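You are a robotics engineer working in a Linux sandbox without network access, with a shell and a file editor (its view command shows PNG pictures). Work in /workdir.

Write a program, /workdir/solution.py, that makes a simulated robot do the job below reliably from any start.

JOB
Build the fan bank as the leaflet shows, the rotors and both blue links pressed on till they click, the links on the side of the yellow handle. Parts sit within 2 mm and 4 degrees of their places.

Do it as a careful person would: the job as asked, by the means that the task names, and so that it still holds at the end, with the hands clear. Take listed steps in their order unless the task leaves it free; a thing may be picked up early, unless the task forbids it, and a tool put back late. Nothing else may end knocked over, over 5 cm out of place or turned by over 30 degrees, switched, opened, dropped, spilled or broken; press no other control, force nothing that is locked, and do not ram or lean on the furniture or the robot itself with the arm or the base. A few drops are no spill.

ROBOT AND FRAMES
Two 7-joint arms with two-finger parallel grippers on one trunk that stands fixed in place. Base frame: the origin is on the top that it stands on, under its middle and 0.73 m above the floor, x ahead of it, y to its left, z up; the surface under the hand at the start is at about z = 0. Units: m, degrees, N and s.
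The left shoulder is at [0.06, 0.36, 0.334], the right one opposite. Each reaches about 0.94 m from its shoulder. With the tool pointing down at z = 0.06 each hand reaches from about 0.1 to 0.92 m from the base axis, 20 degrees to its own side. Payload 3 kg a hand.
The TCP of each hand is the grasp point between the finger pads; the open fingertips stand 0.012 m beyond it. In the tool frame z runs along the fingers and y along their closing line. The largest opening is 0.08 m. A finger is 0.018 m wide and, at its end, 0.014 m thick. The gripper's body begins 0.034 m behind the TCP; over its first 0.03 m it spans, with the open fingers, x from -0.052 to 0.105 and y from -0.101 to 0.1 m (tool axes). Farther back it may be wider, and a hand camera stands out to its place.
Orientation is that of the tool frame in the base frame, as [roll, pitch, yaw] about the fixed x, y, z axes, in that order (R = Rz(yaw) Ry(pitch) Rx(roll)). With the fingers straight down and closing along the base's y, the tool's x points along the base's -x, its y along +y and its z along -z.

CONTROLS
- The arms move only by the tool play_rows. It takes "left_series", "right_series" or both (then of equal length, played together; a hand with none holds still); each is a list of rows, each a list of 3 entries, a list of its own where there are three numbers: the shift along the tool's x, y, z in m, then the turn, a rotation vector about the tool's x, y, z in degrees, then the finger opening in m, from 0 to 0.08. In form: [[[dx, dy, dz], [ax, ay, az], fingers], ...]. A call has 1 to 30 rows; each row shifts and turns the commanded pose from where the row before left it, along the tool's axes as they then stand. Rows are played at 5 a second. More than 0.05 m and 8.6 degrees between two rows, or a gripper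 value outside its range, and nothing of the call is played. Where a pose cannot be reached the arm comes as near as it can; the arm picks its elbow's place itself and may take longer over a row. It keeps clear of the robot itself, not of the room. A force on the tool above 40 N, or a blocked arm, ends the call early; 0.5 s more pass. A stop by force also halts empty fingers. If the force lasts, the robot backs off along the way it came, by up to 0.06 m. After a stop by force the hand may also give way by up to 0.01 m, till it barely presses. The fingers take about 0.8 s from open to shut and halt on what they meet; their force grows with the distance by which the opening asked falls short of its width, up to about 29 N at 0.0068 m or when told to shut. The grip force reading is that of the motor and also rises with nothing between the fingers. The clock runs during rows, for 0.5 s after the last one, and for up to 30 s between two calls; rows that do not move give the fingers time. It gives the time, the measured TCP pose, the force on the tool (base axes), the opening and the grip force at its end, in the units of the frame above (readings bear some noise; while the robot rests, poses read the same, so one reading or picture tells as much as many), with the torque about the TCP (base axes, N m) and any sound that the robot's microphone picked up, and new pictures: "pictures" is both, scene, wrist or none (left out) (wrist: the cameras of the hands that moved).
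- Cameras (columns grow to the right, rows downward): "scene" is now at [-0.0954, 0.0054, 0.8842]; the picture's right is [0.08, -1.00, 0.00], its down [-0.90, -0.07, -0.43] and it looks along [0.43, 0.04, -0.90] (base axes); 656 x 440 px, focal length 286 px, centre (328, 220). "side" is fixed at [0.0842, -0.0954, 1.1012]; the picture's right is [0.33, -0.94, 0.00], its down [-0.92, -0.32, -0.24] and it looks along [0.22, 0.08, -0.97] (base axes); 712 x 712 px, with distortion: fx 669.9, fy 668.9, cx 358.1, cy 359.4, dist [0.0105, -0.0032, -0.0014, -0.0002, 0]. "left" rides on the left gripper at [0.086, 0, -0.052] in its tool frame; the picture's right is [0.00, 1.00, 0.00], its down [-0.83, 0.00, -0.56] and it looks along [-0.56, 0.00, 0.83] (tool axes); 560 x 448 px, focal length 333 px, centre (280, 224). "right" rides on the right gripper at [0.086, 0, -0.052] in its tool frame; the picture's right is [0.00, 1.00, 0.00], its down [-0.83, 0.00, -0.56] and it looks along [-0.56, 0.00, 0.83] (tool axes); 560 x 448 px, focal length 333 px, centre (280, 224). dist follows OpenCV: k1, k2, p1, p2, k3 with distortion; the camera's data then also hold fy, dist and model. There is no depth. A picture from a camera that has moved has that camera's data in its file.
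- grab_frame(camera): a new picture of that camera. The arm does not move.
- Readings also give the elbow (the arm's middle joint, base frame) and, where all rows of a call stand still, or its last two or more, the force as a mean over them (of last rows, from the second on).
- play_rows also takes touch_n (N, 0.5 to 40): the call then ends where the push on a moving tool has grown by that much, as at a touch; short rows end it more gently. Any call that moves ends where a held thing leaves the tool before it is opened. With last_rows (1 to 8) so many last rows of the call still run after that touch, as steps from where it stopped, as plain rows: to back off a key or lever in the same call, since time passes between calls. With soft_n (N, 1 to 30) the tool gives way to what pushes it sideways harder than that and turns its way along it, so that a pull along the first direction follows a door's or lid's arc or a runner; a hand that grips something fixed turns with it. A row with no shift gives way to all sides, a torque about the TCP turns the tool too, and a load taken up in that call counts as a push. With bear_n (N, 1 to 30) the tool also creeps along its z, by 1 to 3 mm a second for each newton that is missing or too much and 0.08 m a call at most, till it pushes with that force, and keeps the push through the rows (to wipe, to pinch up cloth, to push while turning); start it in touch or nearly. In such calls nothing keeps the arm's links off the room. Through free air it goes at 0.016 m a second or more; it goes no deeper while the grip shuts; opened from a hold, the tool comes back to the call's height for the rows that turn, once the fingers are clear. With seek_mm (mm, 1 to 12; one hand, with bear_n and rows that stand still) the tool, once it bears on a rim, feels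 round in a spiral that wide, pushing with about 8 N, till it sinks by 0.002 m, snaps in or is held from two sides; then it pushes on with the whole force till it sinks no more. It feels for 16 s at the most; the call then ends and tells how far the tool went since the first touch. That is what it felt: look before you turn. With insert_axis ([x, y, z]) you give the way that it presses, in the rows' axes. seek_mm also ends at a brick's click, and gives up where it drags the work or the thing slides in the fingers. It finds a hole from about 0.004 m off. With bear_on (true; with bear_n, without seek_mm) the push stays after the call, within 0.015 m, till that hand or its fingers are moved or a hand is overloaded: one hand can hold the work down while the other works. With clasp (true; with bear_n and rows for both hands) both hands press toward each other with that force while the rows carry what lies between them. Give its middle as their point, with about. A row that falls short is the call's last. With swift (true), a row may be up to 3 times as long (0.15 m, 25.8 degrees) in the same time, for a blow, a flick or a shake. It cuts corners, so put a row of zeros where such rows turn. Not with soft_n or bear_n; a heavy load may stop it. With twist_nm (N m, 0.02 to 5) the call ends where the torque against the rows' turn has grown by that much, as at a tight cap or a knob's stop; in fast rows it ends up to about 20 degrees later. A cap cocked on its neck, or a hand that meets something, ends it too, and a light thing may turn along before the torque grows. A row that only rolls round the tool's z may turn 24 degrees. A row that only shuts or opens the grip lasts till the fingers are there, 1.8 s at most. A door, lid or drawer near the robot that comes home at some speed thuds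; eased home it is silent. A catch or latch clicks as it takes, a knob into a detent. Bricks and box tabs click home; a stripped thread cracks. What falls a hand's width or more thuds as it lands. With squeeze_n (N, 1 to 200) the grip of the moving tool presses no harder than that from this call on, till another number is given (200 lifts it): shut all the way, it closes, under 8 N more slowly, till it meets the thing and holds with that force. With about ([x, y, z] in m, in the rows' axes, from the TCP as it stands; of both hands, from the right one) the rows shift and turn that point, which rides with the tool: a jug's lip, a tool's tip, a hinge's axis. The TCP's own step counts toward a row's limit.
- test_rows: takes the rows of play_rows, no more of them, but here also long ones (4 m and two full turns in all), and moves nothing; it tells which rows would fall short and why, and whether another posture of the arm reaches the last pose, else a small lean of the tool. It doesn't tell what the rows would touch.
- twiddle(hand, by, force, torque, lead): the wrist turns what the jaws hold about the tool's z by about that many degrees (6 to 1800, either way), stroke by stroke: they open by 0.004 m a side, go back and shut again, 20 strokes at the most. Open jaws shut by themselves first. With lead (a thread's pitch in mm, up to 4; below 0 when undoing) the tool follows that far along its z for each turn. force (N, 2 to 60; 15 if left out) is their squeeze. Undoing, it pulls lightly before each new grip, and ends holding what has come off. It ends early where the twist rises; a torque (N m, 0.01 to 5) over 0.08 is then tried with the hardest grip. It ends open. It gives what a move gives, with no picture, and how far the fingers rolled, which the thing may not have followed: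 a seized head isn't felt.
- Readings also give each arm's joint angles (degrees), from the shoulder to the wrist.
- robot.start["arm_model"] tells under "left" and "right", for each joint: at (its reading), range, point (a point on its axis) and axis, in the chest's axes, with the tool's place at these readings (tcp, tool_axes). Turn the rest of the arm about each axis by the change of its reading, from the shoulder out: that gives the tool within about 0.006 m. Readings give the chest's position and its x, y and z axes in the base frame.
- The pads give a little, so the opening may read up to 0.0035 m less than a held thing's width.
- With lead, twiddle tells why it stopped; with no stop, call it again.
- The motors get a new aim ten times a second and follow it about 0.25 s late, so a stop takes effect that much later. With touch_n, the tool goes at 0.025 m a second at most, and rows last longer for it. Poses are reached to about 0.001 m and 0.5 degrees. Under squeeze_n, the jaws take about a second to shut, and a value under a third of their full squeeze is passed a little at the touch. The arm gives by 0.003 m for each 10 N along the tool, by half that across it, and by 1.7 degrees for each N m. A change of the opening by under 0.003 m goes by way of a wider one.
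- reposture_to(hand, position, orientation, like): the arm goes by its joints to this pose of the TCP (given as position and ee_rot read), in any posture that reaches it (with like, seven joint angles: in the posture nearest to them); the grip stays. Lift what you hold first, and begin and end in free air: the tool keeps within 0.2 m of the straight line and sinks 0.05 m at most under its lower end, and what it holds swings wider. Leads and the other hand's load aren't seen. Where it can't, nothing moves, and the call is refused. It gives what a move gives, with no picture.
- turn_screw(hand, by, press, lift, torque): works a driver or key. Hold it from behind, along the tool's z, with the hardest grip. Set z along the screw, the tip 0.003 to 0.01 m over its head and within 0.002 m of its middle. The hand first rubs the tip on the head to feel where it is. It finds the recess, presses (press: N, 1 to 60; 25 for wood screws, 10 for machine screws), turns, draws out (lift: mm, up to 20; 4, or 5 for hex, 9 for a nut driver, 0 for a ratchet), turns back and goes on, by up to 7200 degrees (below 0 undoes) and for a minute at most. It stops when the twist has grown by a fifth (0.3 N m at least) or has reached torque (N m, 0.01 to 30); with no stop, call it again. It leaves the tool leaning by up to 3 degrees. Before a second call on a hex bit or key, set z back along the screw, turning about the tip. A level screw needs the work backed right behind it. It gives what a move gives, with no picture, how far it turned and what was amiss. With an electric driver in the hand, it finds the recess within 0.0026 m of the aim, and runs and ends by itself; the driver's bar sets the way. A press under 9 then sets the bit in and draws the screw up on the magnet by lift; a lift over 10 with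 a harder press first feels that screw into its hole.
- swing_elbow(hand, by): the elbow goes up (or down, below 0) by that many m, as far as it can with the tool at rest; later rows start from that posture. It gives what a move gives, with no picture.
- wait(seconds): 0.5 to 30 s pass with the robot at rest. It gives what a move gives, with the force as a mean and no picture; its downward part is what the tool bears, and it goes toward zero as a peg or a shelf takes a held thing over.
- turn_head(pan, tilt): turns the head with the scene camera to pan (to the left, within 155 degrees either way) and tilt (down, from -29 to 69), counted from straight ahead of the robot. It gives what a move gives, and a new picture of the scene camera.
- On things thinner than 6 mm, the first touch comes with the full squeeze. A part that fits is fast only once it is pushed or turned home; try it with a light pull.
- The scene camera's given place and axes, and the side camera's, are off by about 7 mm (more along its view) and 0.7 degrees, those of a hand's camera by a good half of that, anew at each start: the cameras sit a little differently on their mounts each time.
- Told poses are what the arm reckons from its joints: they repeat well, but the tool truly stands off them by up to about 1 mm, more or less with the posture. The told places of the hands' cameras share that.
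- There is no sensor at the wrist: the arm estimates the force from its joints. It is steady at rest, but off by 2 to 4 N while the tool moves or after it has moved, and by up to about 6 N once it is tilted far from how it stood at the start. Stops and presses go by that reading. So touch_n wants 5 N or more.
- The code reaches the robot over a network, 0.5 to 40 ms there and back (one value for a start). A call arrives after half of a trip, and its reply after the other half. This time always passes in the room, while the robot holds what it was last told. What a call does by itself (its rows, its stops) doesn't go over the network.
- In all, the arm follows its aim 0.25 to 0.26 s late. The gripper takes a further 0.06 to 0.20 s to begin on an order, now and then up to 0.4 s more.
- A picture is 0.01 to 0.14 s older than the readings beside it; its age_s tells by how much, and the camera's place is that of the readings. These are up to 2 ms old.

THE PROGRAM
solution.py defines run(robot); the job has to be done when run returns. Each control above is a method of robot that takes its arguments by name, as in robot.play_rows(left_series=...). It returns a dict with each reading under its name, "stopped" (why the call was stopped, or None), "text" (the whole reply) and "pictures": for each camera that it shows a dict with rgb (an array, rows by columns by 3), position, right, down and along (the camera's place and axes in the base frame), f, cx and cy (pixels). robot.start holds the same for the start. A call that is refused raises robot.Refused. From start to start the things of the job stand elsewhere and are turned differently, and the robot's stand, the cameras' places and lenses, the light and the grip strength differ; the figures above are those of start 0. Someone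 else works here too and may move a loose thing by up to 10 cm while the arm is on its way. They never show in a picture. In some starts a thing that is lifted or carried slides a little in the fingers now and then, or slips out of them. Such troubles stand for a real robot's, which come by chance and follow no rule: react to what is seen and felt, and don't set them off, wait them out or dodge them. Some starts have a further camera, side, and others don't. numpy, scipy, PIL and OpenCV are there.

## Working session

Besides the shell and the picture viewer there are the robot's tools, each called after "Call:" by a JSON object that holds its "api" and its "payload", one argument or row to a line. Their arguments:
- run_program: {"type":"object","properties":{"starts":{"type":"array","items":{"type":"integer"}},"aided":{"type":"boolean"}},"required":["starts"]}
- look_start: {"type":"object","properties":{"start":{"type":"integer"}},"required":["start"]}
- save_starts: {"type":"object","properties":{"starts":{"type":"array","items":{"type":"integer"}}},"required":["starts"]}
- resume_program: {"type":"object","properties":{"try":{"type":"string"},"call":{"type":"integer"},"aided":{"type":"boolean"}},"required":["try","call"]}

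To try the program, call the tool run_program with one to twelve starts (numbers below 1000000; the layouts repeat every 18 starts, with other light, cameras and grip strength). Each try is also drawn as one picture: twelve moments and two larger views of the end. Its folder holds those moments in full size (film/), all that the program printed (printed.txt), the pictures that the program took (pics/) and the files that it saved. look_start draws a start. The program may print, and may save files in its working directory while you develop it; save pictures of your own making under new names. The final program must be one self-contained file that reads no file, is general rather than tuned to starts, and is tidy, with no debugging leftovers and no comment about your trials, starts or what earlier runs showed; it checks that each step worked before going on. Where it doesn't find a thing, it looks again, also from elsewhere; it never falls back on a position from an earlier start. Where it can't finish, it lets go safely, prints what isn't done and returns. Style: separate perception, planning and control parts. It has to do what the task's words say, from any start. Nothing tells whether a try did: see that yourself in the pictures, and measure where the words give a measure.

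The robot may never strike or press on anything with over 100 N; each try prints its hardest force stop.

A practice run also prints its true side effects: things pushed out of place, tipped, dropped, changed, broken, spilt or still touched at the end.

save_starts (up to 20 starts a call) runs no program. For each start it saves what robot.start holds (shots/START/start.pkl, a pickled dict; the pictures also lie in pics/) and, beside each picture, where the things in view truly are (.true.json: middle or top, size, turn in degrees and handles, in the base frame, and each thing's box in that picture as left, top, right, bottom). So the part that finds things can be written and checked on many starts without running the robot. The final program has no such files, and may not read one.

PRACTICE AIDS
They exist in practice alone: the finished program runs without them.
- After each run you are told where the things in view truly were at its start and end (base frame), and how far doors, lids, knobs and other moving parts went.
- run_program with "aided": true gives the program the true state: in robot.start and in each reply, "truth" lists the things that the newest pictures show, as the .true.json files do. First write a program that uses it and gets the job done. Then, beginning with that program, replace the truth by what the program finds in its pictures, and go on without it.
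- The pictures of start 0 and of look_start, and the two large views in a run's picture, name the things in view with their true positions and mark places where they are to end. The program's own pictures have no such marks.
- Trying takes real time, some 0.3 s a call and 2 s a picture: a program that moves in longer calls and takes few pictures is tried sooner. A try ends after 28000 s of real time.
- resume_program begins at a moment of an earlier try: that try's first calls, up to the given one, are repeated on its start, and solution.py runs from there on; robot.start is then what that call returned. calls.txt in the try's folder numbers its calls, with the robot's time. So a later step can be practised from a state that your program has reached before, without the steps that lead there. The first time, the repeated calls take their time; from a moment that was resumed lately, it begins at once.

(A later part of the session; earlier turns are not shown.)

```bash
cd /workdir && cat dev/p4_find.py
```

```text
# ======================================================================================
# Perception: what the things look like
# ======================================================================================

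def patches(mask):
    """The middles and the areas in pixels of a mask's patches."""
    _, _, stats, middles = cv2.connectedComponentsWithStats(mask.astype(np.uint8), connectivity=4)
    return middles[1:], stats[1:, cv2.CC_STAT_AREA]


def by_colour(colour, least, most):
    """A finder of the pixels amid patches of that colour, with an area between these in square mm."""
    def find(view, _table):
        return [pixel for pixel, area in zip(*patches(view.mask(colour)))
                if least < area * (view.depth(view.on_plane([pixel], 0.025)[0]) / view.focal[0] / MM) ** 2 < most]
    return find


def by_ring(channel, radius, height, cell, least):
    """A finder of the pixels amid level rings at about that height, across which the channel rises outward.

    It looks at the table from straight above, in cells that many mm wide, and lets the edges vote.
    """
    cells = round(radius / cell)
    span = np.arange(-cells - 4, cells + 5)
    across = np.stack(np.meshgrid(span, span, indexing="ij"), -1)
    ring = np.exp(-((np.linalg.norm(across, axis=-1) - radius / cell) / 1.5) ** 2)
    kernel = np.float32(unit(across) * (ring / ring.sum())[..., None])

    def find(view, table):
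        xs, ys = np.meshgrid(*(np.arange(*bounds, cell) for bounds in table.bounds[:2]), indexing="ij")
        grid = table.pose(np.stack([xs, ys, np.full(xs.shape, height - BOARD_TOP)], -1) * MM)
        pixels = np.float32(view.project(grid))
        flat = cv2.remap(view.channel(channel), pixels, None, cv2.INTER_LINEAR, borderMode=cv2.BORDER_REPLICATE)
        slope = np.stack(np.gradient(cv2.GaussianBlur(flat, (0, 0), 1.0)), -1)
        slope /= np.linalg.norm(slope, axis=-1, keepdims=True) + 3.0
        votes = sum(cv2.filter2D(slope[..., k], -1, kernel[..., k]) for k in (0, 1))
        peaks = (votes > least) & (votes == ndimage.maximum_filter(votes, 2 * cells))
        return pixels[peaks][np.argsort(-votes[peaks])[:8]]
    return find


class Look:
    """How a kind of part shows in pictures.

    The finder gives pixels where its point mark may be. It may rest in any of the attitudes, turned by any of the
    yaws; doubt tells how far such a guess may be off. solids are the bodies with which it hides other things.
    In the fingers anything may be behind it, so only the outlines in the steady channels keep their sign there.
    """

    def __init__(self, outlines, solids, finder, mark, yaws, doubt, steady=(), attitudes=(np.eye(3),)):
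        self.outlines, self.solids = outlines, solids
        self.held = [outline if outline.channel in steady else outline.unsigned() for outline in outlines]
        self.finder, self.mark = finder, np.array(mark) * MM
        self.yaws, self.doubt, self.attitudes = yaws, doubt, attitudes


def filter_look():
    plate, handle = Solid(FILTER.boxes[0].corners()), Solid(bevelled(FILTER.boxes[1], 0.9))
    outlines = [Outline(plate.vertices, "g", -1, behind=[handle], spacing=6),
                Outline(handle.vertices, "yellow", 1, behind=[Solid(plate.vertices + 2 * MM * X)], spacing=4)]
    outlines += [Outline(circle(2.5, 0, at), "light", -1, behind=[handle], spacing=1.5) for at in PINS]
    return Look(outlines, [plate, handle], by_colour("yellow", 200, 2500), (-54, 0, 8),
                range(0, 360, 15), spread(6, 3, 2, 8), steady=("yellow",))


def housing_look():
    body = np.vstack([lathe([(3, 0), (3, -25)], (x, y), 16) for x in (-43, 43) for y in (-43, 43)])
    outlines = [Outline(body, "white", 1, keep=lambda points: points[:, 2] > -0.5 * MM),
                Outline(body, spacing=5, keep=lambda points: points[:, 2] <= -0.5 * MM),
                Outline(circle(43.75, 0, n=72), "white", -1),
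                Outline(lathe([(12, -21), (12, -13), (9.7, -10)], n=36), "red", 1)]
    outlines += [Outline(circle(2.15, 0, at), "white", -1, spacing=1.5) for at in HOLES]
    return Look(outlines, [Solid(HOUSING.points())], by_ring("white", 43.75, 35, 2.0, 0.27), (0, 0, 0),
                range(0, 90, 15), spread(5, 6, 8, 10), steady=("red",))


def rotor_look():
    outlines = [Outline(circle(11.15, 0, n=48), "pink", -1, spacing=1.5),
                Outline(lathe([(15.2, 0), (16, -0.8)], n=48))]
    solids = [Solid(lathe([(16, 0), (16, -20)])), Solid(lathe([(42, -8), (42, -20)]))]
    return Look(outlines, solids, by_ring("pink", 11.15, 32, 1.2, 0.36), (0, 0, 0), (0,),
                spread(5, 1.5, 2, 0.01), steady=("pink",))


def link_look():
    body = Solid(bevelled(LINK.boxes[0], 0.8))
    pins = [Solid(lathe([(1.5, 0), (1.5, -4.5), (0.6, -6.7)], (x, 0), 12)) for x in (-LINK_PIN, LINK_PIN)]
    outlines = [Outline(body.vertices, "blue", 1, behind=pins, spacing=1.5)]
    outlines += [Outline(pin.vertices, "gold", 1, behind=[body], spacing=1.5) for pin in pins]
    return Look(outlines, [Solid(LINK.points())], by_colour("blue", 60, 750), (0, 0, 6.5), range(0, 360, 30),
                spread(3, 0.6, 1.5, 15), attitudes=(np.eye(3), turn(X, 90), turn(X, 180), turn(Y, 90)))


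LOOKS = {FILTER: filter_look(), HOUSING: housing_look(), ROTOR: rotor_look(), LINK: link_look()}

BOARD_OUTLINES = [Outline(corners(*BOARD.bounds[:2], (0,)), "teal", 1)]
LEAFLET_OUTLINES = [Outline(LEAFLET.pose(corners((0,), *LEAFLET.bounds[1:])), "white", 1)]
PIN_OUTLINES = [Outline(lathe([(1.9, 0), (1.9, 11.5), (1.05, 14.5)], at, 16), "red", 1, spacing=2,
                        keep=lambda points: points[:, 2] > 3.5 * MM) for at in PINS]
PLATE_OUTLINE = Outline(corners((-61.7, 54), (-151.2, 151.2), (-2.4, 0)), "teal", -1, spacing=8,
                        keep=lambda points: points[:, 0] < 40 * MM)
STAND_OUTLINES = [Outline(corners((x - 2, x + 2), (-8, 8), (-8, 0)), "teal", -1, spacing=2) for x in (-11, 0, 11)]
LEAFLET_SOLID = Solid(LEAFLET.corners())
LIP_SOLID = Solid(corners((49, 54), (-152, 152), (0, 11)))


def blockers_of(*parts):
    return [(part.pose, solid) for part in parts for solid in LOOKS[part.kind].solids]


def finger_blockers(tool, opening):
    half = opening / MM / 2
    return [(tool, Solid(np.vstack([corners((-9.5, 9.5), (side * (half - 1), side * (half + 15)), (-7, 12)),
                                    corners((-11, 11), (side * (half + 10), side * (half + 28)), (-37,))])))
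            for side in (-1, 1)]


# ======================================================================================
# Perception: finding and measuring the things
# ======================================================================================

def find_bench(view):
    """The board and the leaflet behind it in a picture of the whole table, or None."""
    teal = ndimage.binary_opening(view.mask("teal"), iterations=2)
    if teal.sum() < 500:
        return None
    points = view.on_plane(np.argwhere(teal)[:, ::-1], BOARD_TOP * MM)
    (x, y), (width, height), yaw = cv2.minAreaRect(np.float32(points[:, :2]))
    rough = level((x, y, BOARD_TOP * MM), wrap(yaw + 90 * (width > height), 180))
    sideways = [Pose(y * MM * Y) for y in range(-120, 121, 20)]
    board = best_fit(view, BOARD_OUTLINES, [rough @ shift for shift in sideways], spread(30, 10, 0.7, 3))
    guesses = [board.pose @ LEAFLET_ON_BOARD @ shift.shifted(x * MM * X) for x in (0, 30) for shift in sideways]
    leaflet = best_fit(view, LEAFLET_OUTLINES, guesses, spread(20, 2, 0.5, 5))
    if min(board.share, leaflet.share) < 0.4:
        return None
    return Bench(board.pose, board.pose.inv() @ leaflet.pose)


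def find_pins(view, carrier):
    """The carrier's pose by its pins, from a guess that may be some centimetres off, or None."""
    middles, areas = patches(view.mask("red"))
    middles = middles[(areas > 8) & (areas < 900)]
    pins = carrier(np.c_[PINS, np.full(len(PINS), 7)] * MM)
    expected = view.project(pins)[view.sees(pins)]
    shifts = (middles[:, None] - expected).reshape(-1, 2)
    shifts = shifts[np.linalg.norm(shifts, axis=1) < 60]
    if len(shifts) == 0:
        return None
    apart = np.linalg.norm(shifts[:, None, None] + expected[:, None] - middles, axis=-1).min(2)
    shifts = shifts[np.argsort(np.minimum(apart, 10).sum(1))[:6]] / view.focal * view.depth(carrier.p)
    fit = best_fit(view, PIN_OUTLINES, [carrier.shifted(view.camera.R[:, :2] @ shift) for shift in shifts],
                   spread(15, 15, 2, 3))
    return fit.pose if fit.good else None


def calibrate(sightings, carrier):
    """A correction to a hand camera's mount and the carrier's pose, from views of the pins and their pose in each."""
    matches = [Matches(view, PIN_OUTLINES, pose, 2) for view, pose in sightings]
    weights = np.concatenate([match.weights for match in matches])
    doubt = np.r_[spread(30, 0.03, 0.02, 0.1), spread(1, 1, 0.2, 0.2)]
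    found = np.zeros(12)

    def misses(step):
        pose, mount = carrier.nudged((found + step)[:6]), Pose().nudged((found + step)[6:])
        return np.concatenate([match.misses(pose, match.view.camera @ mount) for match in matches])

    for reach in (200, 40, 10, 6, 6):
        found += robust_step(misses, weights, found, doubt, reach)
    return Pose().nudged(found[6:]), carrier.nudged(found[:6])


def resting_guesses(view, pixel, kind, floors):
    """The poses in which a part rests on one of the floors and shows its mark at the pixel."""
    look = LOOKS[kind]
    for floor, attitude, yaw in itertools.product(floors, look.attitudes, look.yaws):
        R = turn(Z, yaw) @ attitude
        height = floor - ((kind.points() - look.mark) @ R[2]).min()
        yield Pose(view.on_plane([pixel], height)[0] - R @ look.mark, R)


def spot(view, kind, bench):
    """The parts of one kind that a picture shows on the table, other than those that are fitted."""
    look, parts = LOOKS[kind], []
    table = TABLE.at(bench.board)
    view = view.blocked_by([(bench.leaflet, LEAFLET_SOLID)])
    for pixel in look.finder(view, table):
        point = view.on_plane([pixel], 0.025)
        if Obstacles([table]).distance(point)[0] < 0.03 and view.sees(point)[0]:
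            floors = bench.floors_near(point[0], kind.radius)
            fit = refine(view, kind, bench, resting_guesses(view, pixel, kind, floors))
            part = Part(kind, fit.pose)
            if fit.good and not any(part.is_like(other) for other in parts + list(bench.fitted.values())):
                parts.append(part)
    return parts


def take_stock(view, bench, kinds):
    """Bring the list of loose parts of these kinds up to date with a picture."""
    for kind in kinds:
        if bench.open_seats(kind):
            seen = spot(view, kind, bench)
            gone = [part for part in bench.loose_of(kind) if any(part.is_like(other) for other in seen)
                    or view.sees(part.pose(kind.points()), border=10).all()]
            bench.loose = [part for part in bench.loose if part not in gone] + seen


def at_rest(pose, kind, bench):
    """The nearest pose in which a part lies level and, if it is about there, with its pins or its body on a floor."""
    up = pose.R[2]
    axis = np.abs(up).argmax()
    R = Rotation.align_vectors([Z], [np.sign(up[axis]) * pose.R[:, axis]])[0].as_matrix() @ pose.R
    heights = [floor - (points @ R[2]).min() for floor in bench.floors_near(pose.p, kind.radius)
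               for points in (kind.points(), kind.boxes[0].corners())]
    return Pose((*pose.p[:2], max((z for z in heights if abs(z - pose.p[2]) < 2.5 * MM), default=pose.p[2])), R)


def refine(view, kind, bench, guesses):
    """The best fit of a part from these guesses; one that has it lie at rest is preferred."""
    look = LOOKS[kind]
    free = best_fit(view, look.outlines, guesses, look.doubt)
    if free.share > 0.4:
        doubt = np.minimum(look.doubt, spread(5, 0.15, 0.15, 15))
        resting = fit_model(view, look.outlines, at_rest(free.pose, kind, bench), doubt, (5, 3, 2, 2))
        if resting.share > free.share - 0.12:
            return resting
    return free


def measure(view, part, bench):
    """The pose of a part that lies about where it was last seen, or None."""
    fit = refine(view, part.kind, bench, [part.pose] + [part.pose.shifted(shift) for shift in circle(4, 0, n=6)])
    return fit.pose if fit.good else None


def measure_hold(view, tool, load):
    """The pose of a held part in the tool's frame, or None. It may have slid along the pads or turned on them."""
    view, outlines = view.within(tool), LOOKS[load.kind].held
    doubt = np.r_[np.array([0.5, 1.5, 0.5]) * MM, np.radians([0.6, 1.2, 0.6])]
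    fit = best_fit(view, outlines, [load.pose.shifted(y * MM * Y) for y in (0, -1.5, 1.5)], doubt)
    if fit.share < 0.8:
        pivot = Pose(6 * MM * Z)
        slides = [pivot @ Pose((x * MM, 0, z * MM), turn(Y, angle)) @ pivot.inv()
                  for x in (-4, 0, 4) for z in (-2, 1.5, 5) for angle in (-16, -8, 0, 8, 16)]
        slid = best_fit(view, outlines, [slide @ load.pose for slide in slides], doubt * [4, 1, 4, 1, 3, 1])
        if slid.share > fit.share + 0.08:
            fit = slid
    return fit.pose if fit.good else None


def measure_carrier(view, fitted, guess, doubt):
    """The carrier's pose by its free pins, its plate and the fitted housings, or None where too little shows."""
    bodies = {key: [Solid(key[0].seats[key[1]](solid.vertices)) for solid in LOOKS[key[0]].solids] for key in fitted}

    def others(*but):
        return [LIP_SOLID] + [solid for key, solids in bodies.items() if key not in but for solid in solids]

    outlines = [PLATE_OUTLINE.hidden_by(others()[1:])]
    outlines += [pin.hidden_by(others((FILTER, 0))) for k, pin in enumerate(PIN_OUTLINES)
                 if (HOUSING, k // len(HOLES)) not in fitted]
    outlines += [outline.at(HOUSING.seats[index]).hidden_by(others((HOUSING, index), (FILTER, 0)))
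                 for kind, index in fitted if kind is HOUSING for outline in LOOKS[HOUSING].outlines]
    fit = fit_model(view, outlines, guess, doubt, (6, 4, 3, 2, 2))
    return fit.pose if fit.good else None


def measure_stand(view, guess, doubt):
    fit = fit_model(view, STAND_OUTLINES, guess, doubt, (6, 4, 3, 2, 2))
    return fit.pose if fit.good else None


def is_seated(view, bench, kind, index, carrier):
    """Whether a picture shows a part of that kind in its seat on the carrier, which is about where it is said."""
    carrier = measure_carrier(view, {*bench.fitted, (kind, index)}, carrier, spread(1, 0.7, 0.2, 0.4)) or carrier
    others = [Part(key[0], carrier @ key[0].seats[key[1]]) for key in bench.fitted
              if key != (kind, index) and KINDS.index(key[0]) >= KINDS.index(kind)]
    seated = Part(kind, carrier @ kind.seats[index])
    pose = measure(view.blocked_by(blockers_of(*others)), seated, bench)
    return pose is not None and seated.shift_to(pose) < 2.2 * MM
```

```bash
cd /workdir && cat dev/p6_plan.py
```

```text
# ======================================================================================
# Planning: postures and routes that keep clear of things
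# ======================================================================================

TRAVEL_FLOOR = 0.064             # nothing that travels comes lower than this
HOVER_FLOOR = 0.076              # the lowest point of a hovering hand and its load
ARM_GAP = 0.018                  # the least distance from the room and from the robot itself
PARKED = np.radians([0, -48, 0, 118, 0, 110, 0])

MAST = [Box((0, 0), (0, 0), (0, 60), 55), Box((-80, 80), (-25, 25), (70, 115)),
        Box((0, 0), (0, 0), (0, 760), 25, Pose((-0.014, 0, 0.104), turn(Y, -11.6))),
        Box((-170, -110), (0, 0), (880, 900), 90)]
ARM_FOOT = [Box((-120, 30), (-55, 55), (-334, -334), 42), Box((-70, 0), (0, 0), (-334, -240), 72)]


CAMERA_PLACE = np.array([86, 0, -52]) * MM
CAMERA_SIGHT = unit([-0.56, 0, 0.83])


def finger_points(opening):
    """Points on the outside of both fingers, in the tool's frame."""
    half = opening / MM / 2
    rings = [((0, 7, 14), FINGER_REACH), ((0, 15), 3), ((0, 16), -6), ((10, 22), -20)]
    return np.array([(x, side * (half + y), z) for side in (-1, 1) for ys, z in rings for y in ys
                     for x in (-FINGER_HALF, 0, FINGER_HALF)]) * MM


# Balls that cover the gripper's body, the box on its back and the camera: x, y, z and radius in mm.
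HAND_BALLS = np.array([(0, y, z, 20) for y in range(-84, 85, 21) for z in (-53, -87)]
                      + [(x, y, z, 1) for x, z in ((-52, -45), (-52, -85), (96, -49), (112, -75))
                         for y in (-17, 0, 17)]
                      + [(92, 0, -70, 20), (55, 0, -85, 14), (-55, 0, -128, 18), (0, 0, -130, 54)]) * MM


class Hand:
    """The balls that cover a hand with its fingers so far apart, and the points of the load that it holds."""

    def __init__(self, opening, load=np.zeros((0, 3))):
        fingers = finger_points(opening)
        self.points = np.vstack([HAND_BALLS[:, :3], fingers, load])
        self.radii = np.r_[HAND_BALLS[:, 3], np.zeros(len(fingers) + len(load))]
        self.body, self.fingers = slice(len(HAND_BALLS)), slice(len(HAND_BALLS), len(HAND_BALLS) + len(fingers))

    def hover(self, tool):
        """The tool raised till all of the hand and its load is over everything on the bench."""
        return tool.raised(max(HOVER_FLOOR - (tool(self.points)[:, 2] - self.radii).min(), 0.0))


def hinge(value, enough):
    """0 where the value is enough, rising to 1 where it is 0."""
    return np.maximum(1 - value / enough, 0) ** 2


class Planner:
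    """Plans for one arm while the other one is parked."""

    def __init__(self, chain, other):
        self.chain = chain
        self.shunned = []
        self.random = np.random.default_rng(0)
        self.foot = Obstacles([box.at(Pose(chain.point[1])) for box in ARM_FOOT])
        self.robot = MAST + [box.at(Pose(other.point[1])) for box in ARM_FOOT]
        self.other, self.room = other, None

    def set_room(self, things, q=PARKED):
        """Take note of the large things in the room and of the other arm's posture."""
        frames = self.other.frames(q[None])
        balls = [Box((0, 0), (0, 0), (0, 0), radius / MM, Pose(p))
                 for p, radius in zip(self.other.balls_of(frames)[0], self.other.radii)]
        hand = Box((-40, 100), (-90, 90), (-95, 0), 15, self.other.pose(q))
        self.room = Obstacles(things + self.robot + balls + [hand])

    def arm_gaps(self, frames, hand):
        """How far the arm keeps from the room and itself, and its hand from the arm."""
        chain = self.chain
        balls, link = chain.balls_of(frames), chain.link_of
        p, R = chain.tool_of(frames)
        body = hand.points[::2] @ R.transpose(0, 2, 1) + p[:, None]

        def between(a, a_radii, b, b_radii):
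            return (np.linalg.norm(a[:, :, None] - b[:, None], axis=-1) - a_radii[:, None] - b_radii).min((1, 2))

        wrist, trunk, arm, fore = link >= 5, link <= 2, link <= 4, (link >= 3) & (link <= 5)
        return np.min([(self.room.distance(balls) - chain.radii).min(1),
                       (balls[:, fore, 2] - chain.radii[fore]).min(1) - TRAVEL_FLOOR + ARM_GAP,
                       (self.foot.distance(balls[:, link >= 4]) - chain.radii[link >= 4]).min(1),
                       between(balls[:, wrist], chain.radii[wrist], balls[:, trunk], chain.radii[trunk]),
                       between(balls[:, link == 4], chain.radii[link == 4], balls[:, link == 0],
                               chain.radii[link == 0]),
                       between(body, hand.radii[::2], balls[:, arm], chain.radii[arm])], 0)

    def hand_gaps(self, points, hand):
        return (np.minimum(self.room.distance(points), self.foot.distance(points)) - hand.radii).min(-1)

    def travel_gaps(self, q, hand):
        """The least distance from anything in the postures q, counted so that ARM_GAP is just enough."""
        frames = self.chain.frames(q)
        p, R = self.chain.tool_of(frames)
        points = hand.points @ R.transpose(0, 2, 1) + p[:, None]
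        return np.min([self.arm_gaps(frames, hand), self.hand_gaps(points, hand),
                       (points[..., 2] - hand.radii).min(1) - TRAVEL_FLOOR + ARM_GAP,
                       self.chain.margins(q).min(1) * 0.02], 0)

    def strain(self, q):
        """How awkward the postures are: near the ends of joints, twisted, or like one that has failed."""
        cost = 3 * hinge(self.chain.margins(q), np.array([20, 20, 20, 9, 20, 14, 30])).sum(1)
        cost += 0.25 * q[:, 2] ** 2 + 0.12 * q[:, 4] ** 2 + 0.05 * q[:, 0] ** 2 + 0.04 * q[:, 6] ** 2
        for failed in self.shunned:
            cost += 8 * hinge(np.linalg.norm(q - failed, axis=1), 0.7)
        return cost

    def stroke(self, low, hand, things, near):
        """The cost and the hover posture of the best straight way down to the tool pose low."""
        heights = np.linspace(0, hand.hover(low).p[2] - low.p[2], 7)
        points = low(hand.points) + np.r_[0, 3 * MM, heights[1::2], heights[-1]][:, None, None] * Z
        room = self.hand_gaps(points, hand).min()
        body = (things.distance(points[:, hand.body]) - hand.radii[hand.body]).min()
        fingers = things.distance(points[:, hand.fingers]).min(1)
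        if room < 6 * MM or body < 2 * MM or fingers.min() < 0.3 * MM:
            return np.inf, None
        cost = 2 * hinge(room, 0.03) + hinge(body, 0.012) + 3 * hinge(fingers[1:].min(), 3.5 * MM)
        q = self.chain.postures(low, step=4.0)
        if len(q) == 0:
            return np.inf, None
        q = first = q[np.argsort(self.strain(q))[:48:2]]
        strain, margin, gap = np.zeros(len(q)), np.full(len(q), np.inf), np.full(len(q), np.inf)
        for step, height in enumerate(heights):
            q, frames, miss = self.chain.track(q, low.raised(height))
            strain = np.maximum(strain, self.strain(q))
            margin = np.minimum(margin, np.where(miss < MM, self.chain.margins(q).min(1), -1))
            if step % 3 == 0:
                gap = np.minimum(gap, self.arm_gaps(frames, hand))
        cost = cost + strain + 3 * hinge(gap - ARM_GAP, 0.04) + 0.8 * ((q - first) ** 2).sum(1)
        cost += 0.1 * np.linalg.norm(q - near, axis=1)
        cost[(margin < 1.5) | (gap < ARM_GAP)] = np.inf
        return cost.min(), q[cost.argmin()]

    def perch(self, tool, hand, near):
        """The cost and the best posture for a tool pose in free air."""
        q = self.chain.postures(tool, step=4.0)
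        if len(q) == 0:
            return np.inf, None
        q = q[np.argsort(self.strain(q))[:48:2]]
        gap = self.travel_gaps(q, hand)
        cost = self.strain(q) + 3 * hinge(gap - ARM_GAP, 0.04) + 0.1 * np.linalg.norm(q - near, axis=1)
        cost[gap < ARM_GAP] = np.inf
        return cost.min(), q[cost.argmin()]

    def outlook(self, point, distance, hand, near, yaws=ALL_ROUND, leans=(34, 17)):
        """The cost and the best posture for a look at the point from that distance; the first lean is preferred."""
        best = np.inf, None
        for yaw, lean in itertools.product(yaws, leans):
            R = tool_turn(yaw, lean)
            tool = Pose(point - R @ (CAMERA_PLACE + distance * CAMERA_SIGHT), R)
            cost, q = self.perch(hand.hover(tool), hand, near)
            best = min(best, (cost + abs(lean - leans[0]) / 50, q), key=lambda option: option[0])
        return best

    def route(self, start, goal, hand):
        """Postures that lead from start to goal by straight moves of the joints, or None."""
        need = min(ARM_GAP, self.travel_gaps(np.array([start, goal]), hand).min() - 2 * MM)

        def worst(a, b):
            q = np.linspace(a, b, 3 + int(np.abs(b - a).max() / np.radians(2.5)))
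            gaps = self.travel_gaps(q, hand)
            return q[gaps.argmin()] if gaps.min() < need else None

        def repair(a, b, depth, scatter):
            tight = worst(a, b)
            if tight is None or depth == 0:
                return [b] if tight is None else None
            q = tight + self.random.normal(size=(120, 7)) * np.geomspace(0.04, scatter, 120)[:, None]
            gaps = self.travel_gaps(q, hand)
            via = q[np.argmin(np.linalg.norm(q - tight, axis=1) - 30 * np.minimum(gaps, ARM_GAP + 0.015))]
            before = repair(a, via, depth - 1, scatter)
            after = before and repair(via, b, depth - 1, scatter)
            return after and before + after

        for scatter in (0.3, 0.5, 0.8):
            way = repair(start, goal, 4, scatter)
            if way:
                return way
        before = repair(start, PARKED, 4, 0.5)
        after = before and repair(PARKED, goal, 4, 0.5)
        return after and before + after


# ======================================================================================
# Planning: how to take a part and where to bring it
# ======================================================================================

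LEANS = (0, 10, -10, 20, -20, 28, -28)
SKIM = 1.2                       # mm between the fingertips and what a flat part lies on
STAND_TILT = 13.0                # a link that is let go on a stand with this tilt settles upright
SPOTS = [(x, y) for y in (-290, -340, 290, 340) for x in (20, -50, 90)]


class Grip:
    """A way to hold a part: the tool's pose in the part's frame, the width there and the opening to come with."""

    def __init__(self, tool, width, opening, bias):
        self.tool, self.width, self.opening, self.bias = tool, width, opening, bias


class Goal:
    """A pose to bring a part to, given in a frame that can be measured anew.

    place is "seat", "stand" or "spot", and the last entry metres of the way down are guided.
    """

    def __init__(self, place, frame, local, entry, index=None, bias=0.0):
        self.place, self.frame, self.local, self.entry = place, frame, local, entry
        self.index, self.bias = index, bias

    @property
    def pose(self):
        return self.frame @ self.local


class Move:
    """A planned move of a part: by which arm, with what grip, from what hover posture and to which goals."""

    def __init__(self, cost=np.inf, arm=None, grip=None, posture=None, goals=()):
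        self.cost, self.arm, self.grip, self.posture, self.goals = cost, arm, grip, posture, goals


def lean_bias(lean):
    return (lean / 25) ** 2


def upright_grips(kind):
    """Grips from above; a link may also be taken higher up or with less room, to get by its neighbours."""
    x, y, floor = kind.grip
    lifts, narrowings = ((0, 3, 5.5), (0, 5)) if kind is LINK else ((0,), (0,))
    return [Grip(grip_at(x, y, floor + lift, yaw, lean), kind.width, kind.opening - narrowing * MM,
                 lean_bias(lean) + 0.15 * lift + 0.1 * narrowing)
            for yaw, lean, lift, narrowing in itertools.product(kind.grip_yaws, LEANS, lifts, narrowings)]


def slanted_grips():
    """Grips on the ends of a lying link, slanted toward its pins so far that the hand can stand it up."""
    lying = Pose(R=turn(X, 90))
    return [Grip(lying.inv() @ grip_at(0, -back, SKIM - 4.5, yaw, lean), LINK.width, LINK.opening - narrowing * MM,
                 bias + 0.1 * narrowing)
            for back, yaw, lean, bias in ((11.6, 270, 45, 0.0), (11.0, 90, -32, 0.5)) for narrowing in (0, 5)]


def any_grips(pose):
    """Grips from above along each level axis of a link in any attitude."""
    grips = []
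    for k, axis in enumerate(pose.R.T):
        if abs(axis[2]) < 0.5:
            frame = level(pose(6.5 * MM * Z), heading(axis))
            points = (frame.inv() @ pose)(LINK.points()) / MM
            low, high = points.min(0), points.max(0)
            floor = max(low[2] + SKIM, points[:8, 2].max() - 9)
            width = (high[0] - low[0]) * MM
            for yaw, lean, aside, room in itertools.product((90, 270), (0, 15, -15, 28, -28), (0, 5, -5), (11, 6)):
                tool = pose.inv() @ frame @ grip_at((low[0] + high[0]) / 2, aside, floor, yaw, lean)
                grips.append(Grip(tool, width, width + room * MM,
                                  lean_bias(lean) + 0.7 * k + 0.1 * abs(aside) + 0.1 * (11 - room)))
    return grips


def urgency(bench, part, tool, failed):
    """Sorts the parts of one kind: first what lies on the carrier or a stand, last what has given trouble."""
    point = part.pose.p
    places = [box.at(bench.carrier) for box in CARRIER] + [STAND.at(bench.board @ stand) for stand in STANDS]
    begun = Obstacles(places).distance(point * [1, 1, 0] + BOARD_TOP * MM * Z) < 0.005
    troubles = sum(np.linalg.norm((pose.p - point)[:2]) < 0.02 for pose in failed)
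    return 0.3 * troubles - begun + np.linalg.norm(point - tool.p)


def is_started(bench, part):
    """Whether a part stands in an open seat, so far down that it may have clicked."""
    seats = [bench.seat(part.kind, index) for index in bench.open_seats(part.kind)]
    return any(part.shift_to(seat.raised(lift)) < 3 * MM for seat in seats
               for lift in np.linspace(0, 0.4 * part.kind.entry, 4))


def seat_goals(bench, part):
    """The next open seat, or the one that the part is on already, with each turn that fits."""
    kind = part.kind
    index = min(bench.open_seats(kind), key=lambda k: part.pose.gap_to(bench.seat(kind, k))[0] > 0.03)
    return [Goal("seat", bench.carrier, kind.seats[index] @ level((0, 0, 0), yaw), kind.entry, index)
            for yaw in kind.turns]


def stand_goals(bench, part):
    tilted = Pose(4.5 * MM * np.sin(np.radians(STAND_TILT)) * Z, turn(X, STAND_TILT))
    stands = [bench.board @ stand for stand in STANDS]
    return [Goal("stand", stand, level((0, 0, 0), yaw) @ tilted, LINK.entry) for stand in stands for yaw in (0, 180)
            if all(other is part or other.pose.gap_to(stand)[0] > 0.025 for other in bench.loose)]


def spot_goals(bench, part, attitude):
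    """Free spots on the board on which the part could lie in this attitude, turned in any way."""
    things, points = bench.small_things(but=part), part.kind.points()
    goals = []
    for (x, y), yaw in itertools.product(SPOTS, range(0, 360, 45)):
        R = turn(Z, yaw) @ attitude
        goal = Goal("spot", bench.board, Pose((x * MM, y * MM, -(points @ R[2]).min()), R), 0.0)
        around = goal.pose.p * [1, 1, 0] + np.vstack([circle(k * np.abs(points).max() / MM, BOARD_TOP + 5, n=16)
                                                      for k in (0, 0.8, 1.6)])
        if things.distance(around).min() > 4.9 * MM:
            goals.append(goal)
    return goals


def choose_goal(planner, bench, part, grip, goals, near, bound=np.inf, known=None):
    """The cost, the goal and its hover posture that are best for a part in this grip, if under the bound."""
    hand = Hand(grip.opening, grip.tool.inv()(part.kind.points()))
    best, known = (bound, None, None), {} if known is None else known
    for goal in goals:
        if goal.bias < best[0]:
            low = goal.pose @ grip.tool
            key = (grip.opening, *(low.p.round(4) + 0.0), *(low.R.round(2).flatten() + 0.0))
            if key not in known:
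                known[key] = planner.stroke(low, hand, bench.small_things(part, goal.pose.p), near)
            cost, q = known[key]
            if goal.bias + cost < best[0]:
                best = goal.bias + cost, goal, q
    return best


def choose_move(arms, bench, part, grips, goals, failed=()):
    """The best move of a part. arms maps each arm to its bias; failed lists tool poses that did not work."""
    things, best = bench.small_things(part, part.pose.p), Move()
    known = {arm: {} for arm in arms}
    for grip, arm in sorted(itertools.product(grips, arms), key=lambda pair: pair[0].bias + arms[pair[1]]):
        low = part.pose @ grip.tool
        cost = grip.bias + arms[arm] + 1.5 * sum(np.all(np.less(low.gap_to(tool), (3 * MM, 8))) for tool in failed)
        if cost + 0.4 < best.cost:
            taking, q = arm.planner.stroke(low, Hand(grip.opening), things, arm.joints)
            if cost + taking + 0.2 < best.cost:
                putting, goal, _ = choose_goal(arm.planner, bench, part, grip, goals, q,
                                               best.cost - cost - taking, known[arm])
                if goal:
                    best = Move(cost + taking + putting, arm, grip, q, goals)
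    return best


def plan_move(arms, bench, part, failed=()):
    """The part's next move: to its seat or, for a link that does not stand upright, a step toward that."""
    if part.kind is not LINK or part.pose.tilt < 30:
        return choose_move(arms, bench, part, upright_grips(part.kind), seat_goals(bench, part), failed)
    if abs(part.pose.R[2, 1]) < 0.85:
        along = part.pose.R[:, 0 if abs(part.pose.R[2, 0]) < 0.5 else 1]
        tipped = turn(X, 45) @ turn(Z, -heading(along)) @ part.pose.R
        return choose_move(arms, bench, part, any_grips(part.pose), spot_goals(bench, part, tipped)[:16], failed)
    if part.pose.R[2, 1] < 0:
        part.pose = part.pose @ level((0, 0, 0), 180)
    stands = stand_goals(bench, part)
    direct = choose_move(arms, bench, part, slanted_grips(), stands, failed)
    if direct.cost < 4.0:
        return direct
    others, spots = copy.copy(bench), spot_goals(bench, part, turn(X, 90))[:32]
    others.loose = [other for other in bench.loose if other is not part]
    for goal in spots:
        goal.bias = 1.0 + choose_move(arms, others, Part(LINK, goal.pose), slanted_grips()[:1], stands).cost
    spots = sorted(spots, key=lambda goal: goal.bias)[:4]
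    detour = choose_move(arms, bench, part, any_grips(part.pose), spots, failed)
    return min(direct, detour, key=lambda move: move.cost)
```

```bash
cd /workdir && cat dev/p7_control.py dev/p5_arm.py dev/tools.py dev/t_m.py dev/env.py dev/mont.py
```

```text
# ======================================================================================
# Control: the arms
# ======================================================================================

TOUCH = 7.0                      # N; the lightest push that the arm's own estimate tells from free motion
GIVE = 0.3 * MM                  # by how much the arm gives for each newton


class Trouble(Exception):
    """A step did not work; the bench has to be looked at afresh."""


class Rig:
    """The robot's controls, with its latest readings."""

    def __init__(self, robot):
        self.robot, self.readings = robot, dict(robot.start)
        self.clicks = 0

    def call(self, control, **arguments):
        try:
            reply = getattr(self.robot, control)(**arguments)
        except self.robot.Refused as refusal:
            return {"stopped": f"refused: {refusal}", "text": ""}
        self.readings.update(reply)
        self.clicks += any(line.startswith("heard") and ("snap" in line or "click" in line)
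                           for line in reply["text"].splitlines())
        return reply

    def picture(self, camera):
        return self.call("grab_frame", camera=camera)["pictures"][camera]


class Arm:
    """One arm: its moves, its fingers and its camera."""

    def __init__(self, rig, side):
        self.rig, self.side = rig, side
        chest = Pose(rig.readings["chest position"], np.array(rig.readings["chest axes"]).T)
        self.chain = Chain(rig.readings["arm_model"][side], chest)
        self.planner = None
        self.opening = min(self.width, 0.08)
        self.mount = None            # the camera's pose in the tool's frame
        self.load = None             # the part in the fingers, with its pose in the tool's frame

    def reading(self, name):
        return self.rig.readings[f"{self.side}_{name}"]

    @property
    def pose(self):
        R = Rotation.from_euler("xyz", self.reading("ee_rot"), degrees=True).as_matrix()
        return Pose(self.reading("position"), R)

    @property
    def height(self):
        return self.reading("position")[2]

    @property
    def joints(self):
        return np.radians(self.reading("joint angles"))

    @property
    def width(self):
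        return self.reading("width")

    @property
    def hand(self):
        if self.load is None:
            return Hand(self.opening)
        return Hand(self.width, self.load.pose(self.load.kind.points()))

    def look(self):
        picture = self.rig.picture(self.side)
        self.mount = self.mount or self.pose.inv() @ told_camera(picture)
        return View(picture, self.pose @ self.mount, finger_blockers(self.pose, self.width))

    def play(self, rows, **options):
        """Play the rows; tells whether they ran to their end."""
        reply = self.rig.call("play_rows", **{f"{self.side}_series": rows}, **options)
        self.check_load()
        return not reply["stopped"] and "out of reach" not in reply["text"]

    def check_load(self):
        if self.load and self.width < 4 * MM:
            name, self.load = self.load.kind.name, None
            raise Trouble(f"the {name} slipped out of the fingers")

    def rest(self, rows=1, **options):
        return self.play([[[0, 0, 0], [0, 0, 0], self.opening]] * rows, **options)

    def set_fingers(self, opening):
        if opening != self.opening:
            self.opening = opening
            self.rest(2)

    def grasp(self, part, width):
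        """Shut the fingers on a part; tells whether what they meet is as wide as it should be."""
        self.opening = 0.0
        if not self.rest(2):
            self.glide(self.pose.raised(1.0 * MM))
            self.rest(2)
        if -3.5 * MM < self.width - width < 1.5 * MM:
            self.load = Part(part.kind, self.pose.inv() @ part.pose)
        return self.load is not None

    def let_go(self, opening):
        self.load = None
        self.set_fingers(opening)

    def glide(self, target, stride=0.015, **options):
        """Move the tool along a straight line; tells whether it got there."""
        R, step = self.pose.R, self.pose.step_to(target)
        distance, angle = self.pose.gap_to(target)
        count = int(np.clip(np.ceil(max(distance / stride, angle / 5)), 1, 30))
        twist, rows = R.T @ step[3:] / count, []
        for _ in range(count):
            rows.append([(R.T @ step[:3] / count).tolist(), np.degrees(twist).tolist(), self.opening])
            R = R @ Rotation.from_rotvec(twist).as_matrix()
        return self.play(rows, **options)

    def settle(self, target):
        """Bring the tool to a nearby pose in free air, correcting till the readings agree."""
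        for _ in range(4):
            distance, angle = self.pose.gap_to(target)
            if (distance < 0.35 * MM and angle < 0.2) or not self.glide(target):
                break
        if self.pose.gap_to(target)[0] > 2 * MM:
            self.planner.shunned.append(self.joints)
            raise Trouble(f"the {self.side} hand was held up")

    def sink(self, height, force=TOUCH, stride=2.5 * MM):
        """Feel straight down to that height; tells how far over it the tool has come to rest.

        The force estimate also jumps in free air, so a touch counts only where a second push gets no farther.
        """
        for _ in range(4):
            before = self.height
            if self.glide(self.pose.raised(height - before), stride, touch_n=force) or before - self.height < MM:
                break
        return self.height - height

    def rise(self):
        """Lift the hand straight up till it is over everything on the bench."""
        high = self.hand.hover(self.pose)
        if high.p[2] - self.height > 3 * MM:
            self.glide(high, stride=0.01)

    def travel(self, goal):
        """Go through free air to the posture goal."""
        self.rise()
        way = self.planner.route(self.joints, goal, self.hand)
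        if way is None:
            self.planner.shunned.append(goal)
            raise Trouble(f"the {self.side} arm has no free way")
        for end in way:
            start = self.joints
            count = int(np.degrees(np.abs(end - start).max()) / 50 + 0.99)
            for q in np.linspace(start, end, count + 1)[1:]:
                self.swing(q)
        self.rest()

    def swing(self, q):
        tool = self.chain.pose(q)
        reply = self.rig.call("reposture_to", hand=self.side, position=tool.p.tolist(), like=np.degrees(q).tolist(),
                              orientation=Rotation.from_matrix(tool.R).as_euler("xyz", degrees=True).tolist())
        if reply["stopped"]:
            self.rest(3)
            self.planner.shunned.append(q)
            raise Trouble(f"the {self.side} arm did not get through: {reply['stopped']}")
        self.check_load()
# ======================================================================================
# Planning: the arm's kinematics and shape
# ======================================================================================

def angle_about(axis, u, v):
    """The angle about the axis that takes u to v."""
    return np.arctan2(dot(np.cross(u, v), axis), dot(u, v) - dot(u, axis) * dot(v, axis))


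def angles_for_dot(axis, u, v, value):
    """Both angles by which u turns about the axis till its dot product with v is value (nan if none)."""
    along = dot(u, axis) * dot(v, axis)
    a, b = dot(u, v) - along, dot(np.cross(axis, u), v)
    with np.errstate(invalid="ignore", divide="ignore"):
        half = np.arccos((value - along) / np.hypot(a, b))
    return np.arctan2(b, a) + half, np.arctan2(b, a) - half


# Balls that cover each link: (joint at whose point it is measured, x, y, z, radius) in mm, with the arm
# upright at zero readings, x ahead and y toward the other arm.
LINK_BALLS = [
    [(1, 0, 0, -160, 66), (1, 0, -15, -100, 66), (1, 0, -25, 0, 66), (1, 0, -75, 0, 62)],
    [(1, 0, 25, 0, 66), (1, 0, 75, 0, 62), (1, 0, 25, 90, 66), (1, 0, 0, 160, 64)],
    [(2, 0, 0, -90, 64), (2, 40, 30, -45, 62), (3, 0, 60, 0, 60), (3, 0, 20, 0, 60)],
    [(3, 0, -20, 0, 60), (3, 0, -60, 0, 60), (3, -45, -30, 45, 62), (3, -82, 0, 95, 64)],
    [(4, 0, 0, -220, 64), (4, 0, 45, -170, 55), (4, 0, 80, -120, 45), (4, 0, 88, -65, 46), (4, 0, 75, 0, 58)],
    [(4, 0, 0, 0, 56), (4, -45, 0, 0, 56), (4, -88, 0, -40, 52), (4, -88, 0, 20, 54)],
    [(6, 0, 0, -30, 54), (6, 0, 62, -35, 30), (6, 0, -62, -35, 30), (6, -55, 0, -28, 18)],
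]


class Chain:
    """Forward and closed-form inverse kinematics of one arm, and the balls that cover it."""

    def __init__(self, model, chest):
        self.at, self.range = np.radians(model["at"]), np.radians(model["range"])
        self.point = chest(model["point"])
        self.axis = unit(np.array(model["axis"]) @ chest.R.T)
        self.tool = chest @ Pose(model["tcp"], Rotation.from_matrix(np.array(model["tool_axes"]).T).as_matrix())
        upright = self.frames(np.zeros((1, 7)))
        joints = [R[0] @ p + t[0] for p, (R, t) in zip(self.point, upright)]
        inward = np.array([1, -np.sign(joints[0][1]), 1]) * MM
        self.balls = [(np.array([joints[b[0]] + inward * b[1:4] for b in link]) - t[0]) @ R[0]
                      for link, (R, t) in zip(LINK_BALLS, upright)]
        self.radii = np.array([b[4] for link in LINK_BALLS for b in link]) * MM
        self.link_of = np.array([k for k, link in enumerate(LINK_BALLS) for _ in link])

    def frames(self, q):
        """For each link, the rotations and shifts that take it from the model's posture to the postures q."""
        R, t, out = np.eye(3), np.zeros(3), []
        for k in range(7):
            step = spin(self.axis[k], q[:, k] - self.at[k])
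            t = t + apply(R, self.point[k] - step @ self.point[k])
            R = R @ step
            out.append((R, t))
        return out

    def tool_of(self, frames):
        R, t = frames[-1]
        return R @ self.tool.p + t, R @ self.tool.R

    def balls_of(self, frames):
        return np.concatenate([b @ R.transpose(0, 2, 1) + t[:, None] for b, (R, t) in zip(self.balls, frames)], 1)

    def pose(self, q):
        p, R = self.tool_of(self.frames(q[None]))
        return Pose(p[0], R[0])

    def jacobian(self, frames):
        tcp, _ = self.tool_of(frames)
        axes = np.stack([R @ a for a, (R, _) in zip(self.axis, frames)], 1)
        points = np.stack([R @ p + t for p, (R, t) in zip(self.point, frames)], 1)
        return np.concatenate([np.cross(axes, tcp[:, None] - points), axes], 2).transpose(0, 2, 1)

    def track(self, q, pose):
        """Follow a nearby pose with the least motion of the joints; gives postures, their frames and misses."""
        for _ in range(3):
            frames = self.frames(q)
            p, R = self.tool_of(frames)
            error = np.c_[pose.p - p, 0.5 * np.cross(R, pose.R, axis=-2).sum(-1)]
            if np.abs(error).max() < 1e-4:
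                break
            J = self.jacobian(frames)
            pull = np.linalg.solve(J @ J.transpose(0, 2, 1) + 1e-5 * np.eye(6), error[..., None])
            q = q + np.clip((J.transpose(0, 2, 1) @ pull)[..., 0], -0.4, 0.4)
        return q, frames, np.linalg.norm(error, axis=1)

    def margins(self, q):
        """How far each joint is from its nearer end, in degrees."""
        return np.degrees(np.minimum(q - self.range[:, 0], self.range[:, 1] - q))

    def postures(self, pose, step=3.0):
        """The postures that reach the pose, for readings of the last joint that many degrees apart."""
        a, P = self.axis, self.point
        d7 = np.arange(*self.range[6], np.radians(step)) - self.at[6]
        G7 = pose.R @ self.tool.R.T
        G6 = G7 @ spin(a[6], -d7)
        wrist = pose.p + G7 @ (P[6] - self.tool.p) + G6 @ (P[5] - P[6]) - P[1]
        fore, upper = P[5] - P[3], P[1] - P[3]
        wrist_in_6 = apply(G6.transpose(0, 2, 1), wrist)
        found = []
        for d4 in angles_for_dot(a[3], fore, upper, (fore @ fore + upper @ upper - dot(wrist, wrist)) / 2):
            R4 = spin(a[3], d4)
            wrist_in_4 = apply(R4.transpose(0, 2, 1), R4 @ fore - upper)
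            for d6 in angles_for_dot(a[5], wrist_in_6, a[4], wrist_in_4 @ a[4]):
                R6 = spin(a[5], d6)
                d5 = angle_about(a[4], apply(R6, wrist_in_6), wrist_in_4)
                G3 = G6 @ (R4 @ spin(a[4], d5) @ R6).transpose(0, 2, 1)
                for d2 in angles_for_dot(a[1], a[2], a[0], G3 @ a[2] @ a[0]):
                    R2 = spin(a[1], d2)
                    d1 = angle_about(a[0], R2 @ a[2], G3 @ a[2])
                    R3 = (spin(a[0], d1) @ R2).transpose(0, 2, 1) @ G3
                    found.append(np.stack([d1, d2, angle_about(a[2], a[1], R3 @ a[1]), d4, d5, d6, d7], 1))
        middle = self.range.mean(1)
        q = wrap(np.concatenate(found) + self.at - middle, 2 * np.pi) + middle
        q = q[np.isfinite(q).all(1)]
        return q[self.margins(q).min(1) > 0]
import pickle,glob,os,json,time,sys
np.set_printoptions(precision=2,suppress=True,linewidth=170)
def draw(view,outlines,pose,sc=2,box=None,im=None):
    im=cv2.resize(view.rgb[...,::-1],None,fx=sc,fy=sc,interpolation=cv2.INTER_CUBIC) if im is None else im[::-1,::-1].copy()
    m=Matches(view,outlines,pose,2); px=view.project(pose(m.points)); h=Fit(view,outlines,pose).support>0.4
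    for p,ok in zip(px,h):
        q=(p+0.5)*sc-0.5
        cv2.circle(im,(int(q[0]*16),int(q[1]*16)),14,(0,255,0) if ok else (0,0,255),-1,cv2.LINE_AA,4)
    if box is not None and len(px):
        c=(px.min(0)+px.max(0))/2*sc; w,h=box
        im=cv2.getRectSubPix(im,(w,h),(float(c[0]),float(c[1])))
    return im[::-1,::-1].copy()
def grid(ims,cols,name='a'):
    H=max(i.shape[0] for i in ims);W=max(i.shape[1] for i in ims)
    ims=[cv2.copyMakeBorder(i,0,H-i.shape[0],0,W-i.shape[1],0) for i in ims]
    while len(ims)%cols: ims.append(np.zeros_like(ims[0]))
    cv2.imwrite('/workdir/v/'+name+'.png',np.vstack([np.hstack(ims[i:i+cols]) for i in range(0,len(ims),cols)]))
def load(f): return pickle.load(open(f,'rb'))
def ps(p): return 'None' if p is None else '%s %s'%((p.p*1000).round(1),Rotation.from_matrix(p.R).as_euler('xyz',degrees=True).round(1))
def dp(a,b): return 'None' if b is None else 'd%s %s'%((a.step_to(b)[:3]*1000).round(1),np.degrees(a.step_to(b)[3:]).round(1))
def truth(s):
    th={}
    for f in glob.glob(f'/workdir/shots/{s%18}/pics/*.true.json'):
        for t in json.load(open(f))['things']: th[(t['name'],tuple(t['centre']))]=t
    return list(th.values())
class Shot:
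    def __init__(s,run,n,mount=None):
        d=s.d=load('/workdir/runs/%s/v%03d.pkl'%(run,n)); s.tool=Pose(*d['tool']); s.w=d['w']; s.mount=mount or Pose(*d['mount'])
        s.view=View(d,s.tool@s.mount,finger_blockers(s.tool,s.w))
        s.bench=b=Bench(Pose(*d['board']),Pose(*d['leaf'])); b.loose=[Part(KINDS[k],Pose(*p)) for k,p in d['loose']]
        if 'carrier' in d: b.carrier=Pose(*d['carrier'])
        b.fitted={(KINDS[k],i):Part(KINDS[k],b.seat(KINDS[k],i)) for k,i in d['fitted']}
        s.load=d['load'] and Part(KINDS[d['load'][0]],Pose(*d['load'][1]))
exec(open('/workdir/dev/env.py').read())
R=sys.argv[1]; ims=[]
_b,_f=best_fit,fit_model
class D: pass
def best_fit(*a,**k): D.s=r=_b(*a,**k); return r
def fit_model(*a,**k): D.s=r=_f(*a,**k); D.a=a; return r
for n in map(int,sys.argv[2:]):
    s=Shot(R,n); v=s.view; b=s.bench; line='%d'%n; t0=time.time(); im=None
    if s.load:
        h=measure_hold(v,s.tool,s.load); sh=Fit(v,LOOKS[s.load.kind].held,s.tool@(h or s.load.pose)).share
        line+=' %s hold %s %s %.2f'%(s.load.kind.name,dp(s.load.pose,h),(h.p*1000).round(1) if h else '',sh)
        im=draw(v,LOOKS[s.load.kind].held,s.tool@(h or s.load.pose),1)
        v=v.blocked_by(blockers_of(Part(s.load.kind,s.tool@(h or s.load.pose))))
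    if np.linalg.norm(s.tool.p[:2]-b.carrier.p[:2])<0.12:
        c=measure_carrier(v,b.fitted,b.carrier,spread(3,1,.3,.7)); line+=' carrier %s %.2f'%(dp(b.carrier,c),D.s.share); im=draw(v,D.a[1],c or b.carrier,1,im=im)
    elif not s.load:
        p=min(b.loose,key=lambda p:np.linalg.norm((p.pose.p-s.tool.p)[:2])); r=measure(v,p,b); line+=' %s %s %.2f'%(p.kind.name,ps(r),Fit(v,LOOKS[p.kind].outlines,r or p.pose).share); im=draw(v,LOOKS[p.kind].outlines,r or p.pose,1)
    print(line,'%.1fs'%(time.time()-t0)); cv2.putText(im,str(n),(5,20),0,0.6,(0,0,255),2); ims.append(im)
grid(ims[:12],4)
for f in ('p1_base','p2_parts','p3_edges','p4_find','p5_arm','p6_plan','tools'): exec(open(f'/workdir/dev/{f}.py').read())
import sys,pickle,cv2,numpy as np,os
# usage: mont.py out dir cols scale names...
out,d,cols,sc=sys.argv[1],sys.argv[2],int(sys.argv[3]),float(sys.argv[4])
ims=[]
for n in sys.argv[5:]:
    if n.endswith('.png'): im=cv2.imread(os.path.join(d,n))
    else: im=pickle.load(open(os.path.join(d,n+'.pkl'),'rb'))['rgb'][::-1,::-1,::-1].copy()
    im=cv2.resize(im,None,fx=sc,fy=sc,interpolation=cv2.INTER_CUBIC if sc>1 else cv2.INTER_AREA)
    cv2.putText(im,n,(5,20),0,0.6,(0,0,255),2); ims.append(im)
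H=max(i.shape[0] for i in ims);W=max(i.shape[1] for i in ims)
ims=[cv2.copyMakeBorder(i,0,H-i.shape[0],0,W-i.shape[1],0) for i in ims]
while len(ims)%cols: ims.append(np.zeros_like(ims[0]))
cv2.imwrite('v/'+out+'.png',np.vstack([np.hstack(ims[i:i+cols]) for i in range(0,len(ims),cols)]))
```

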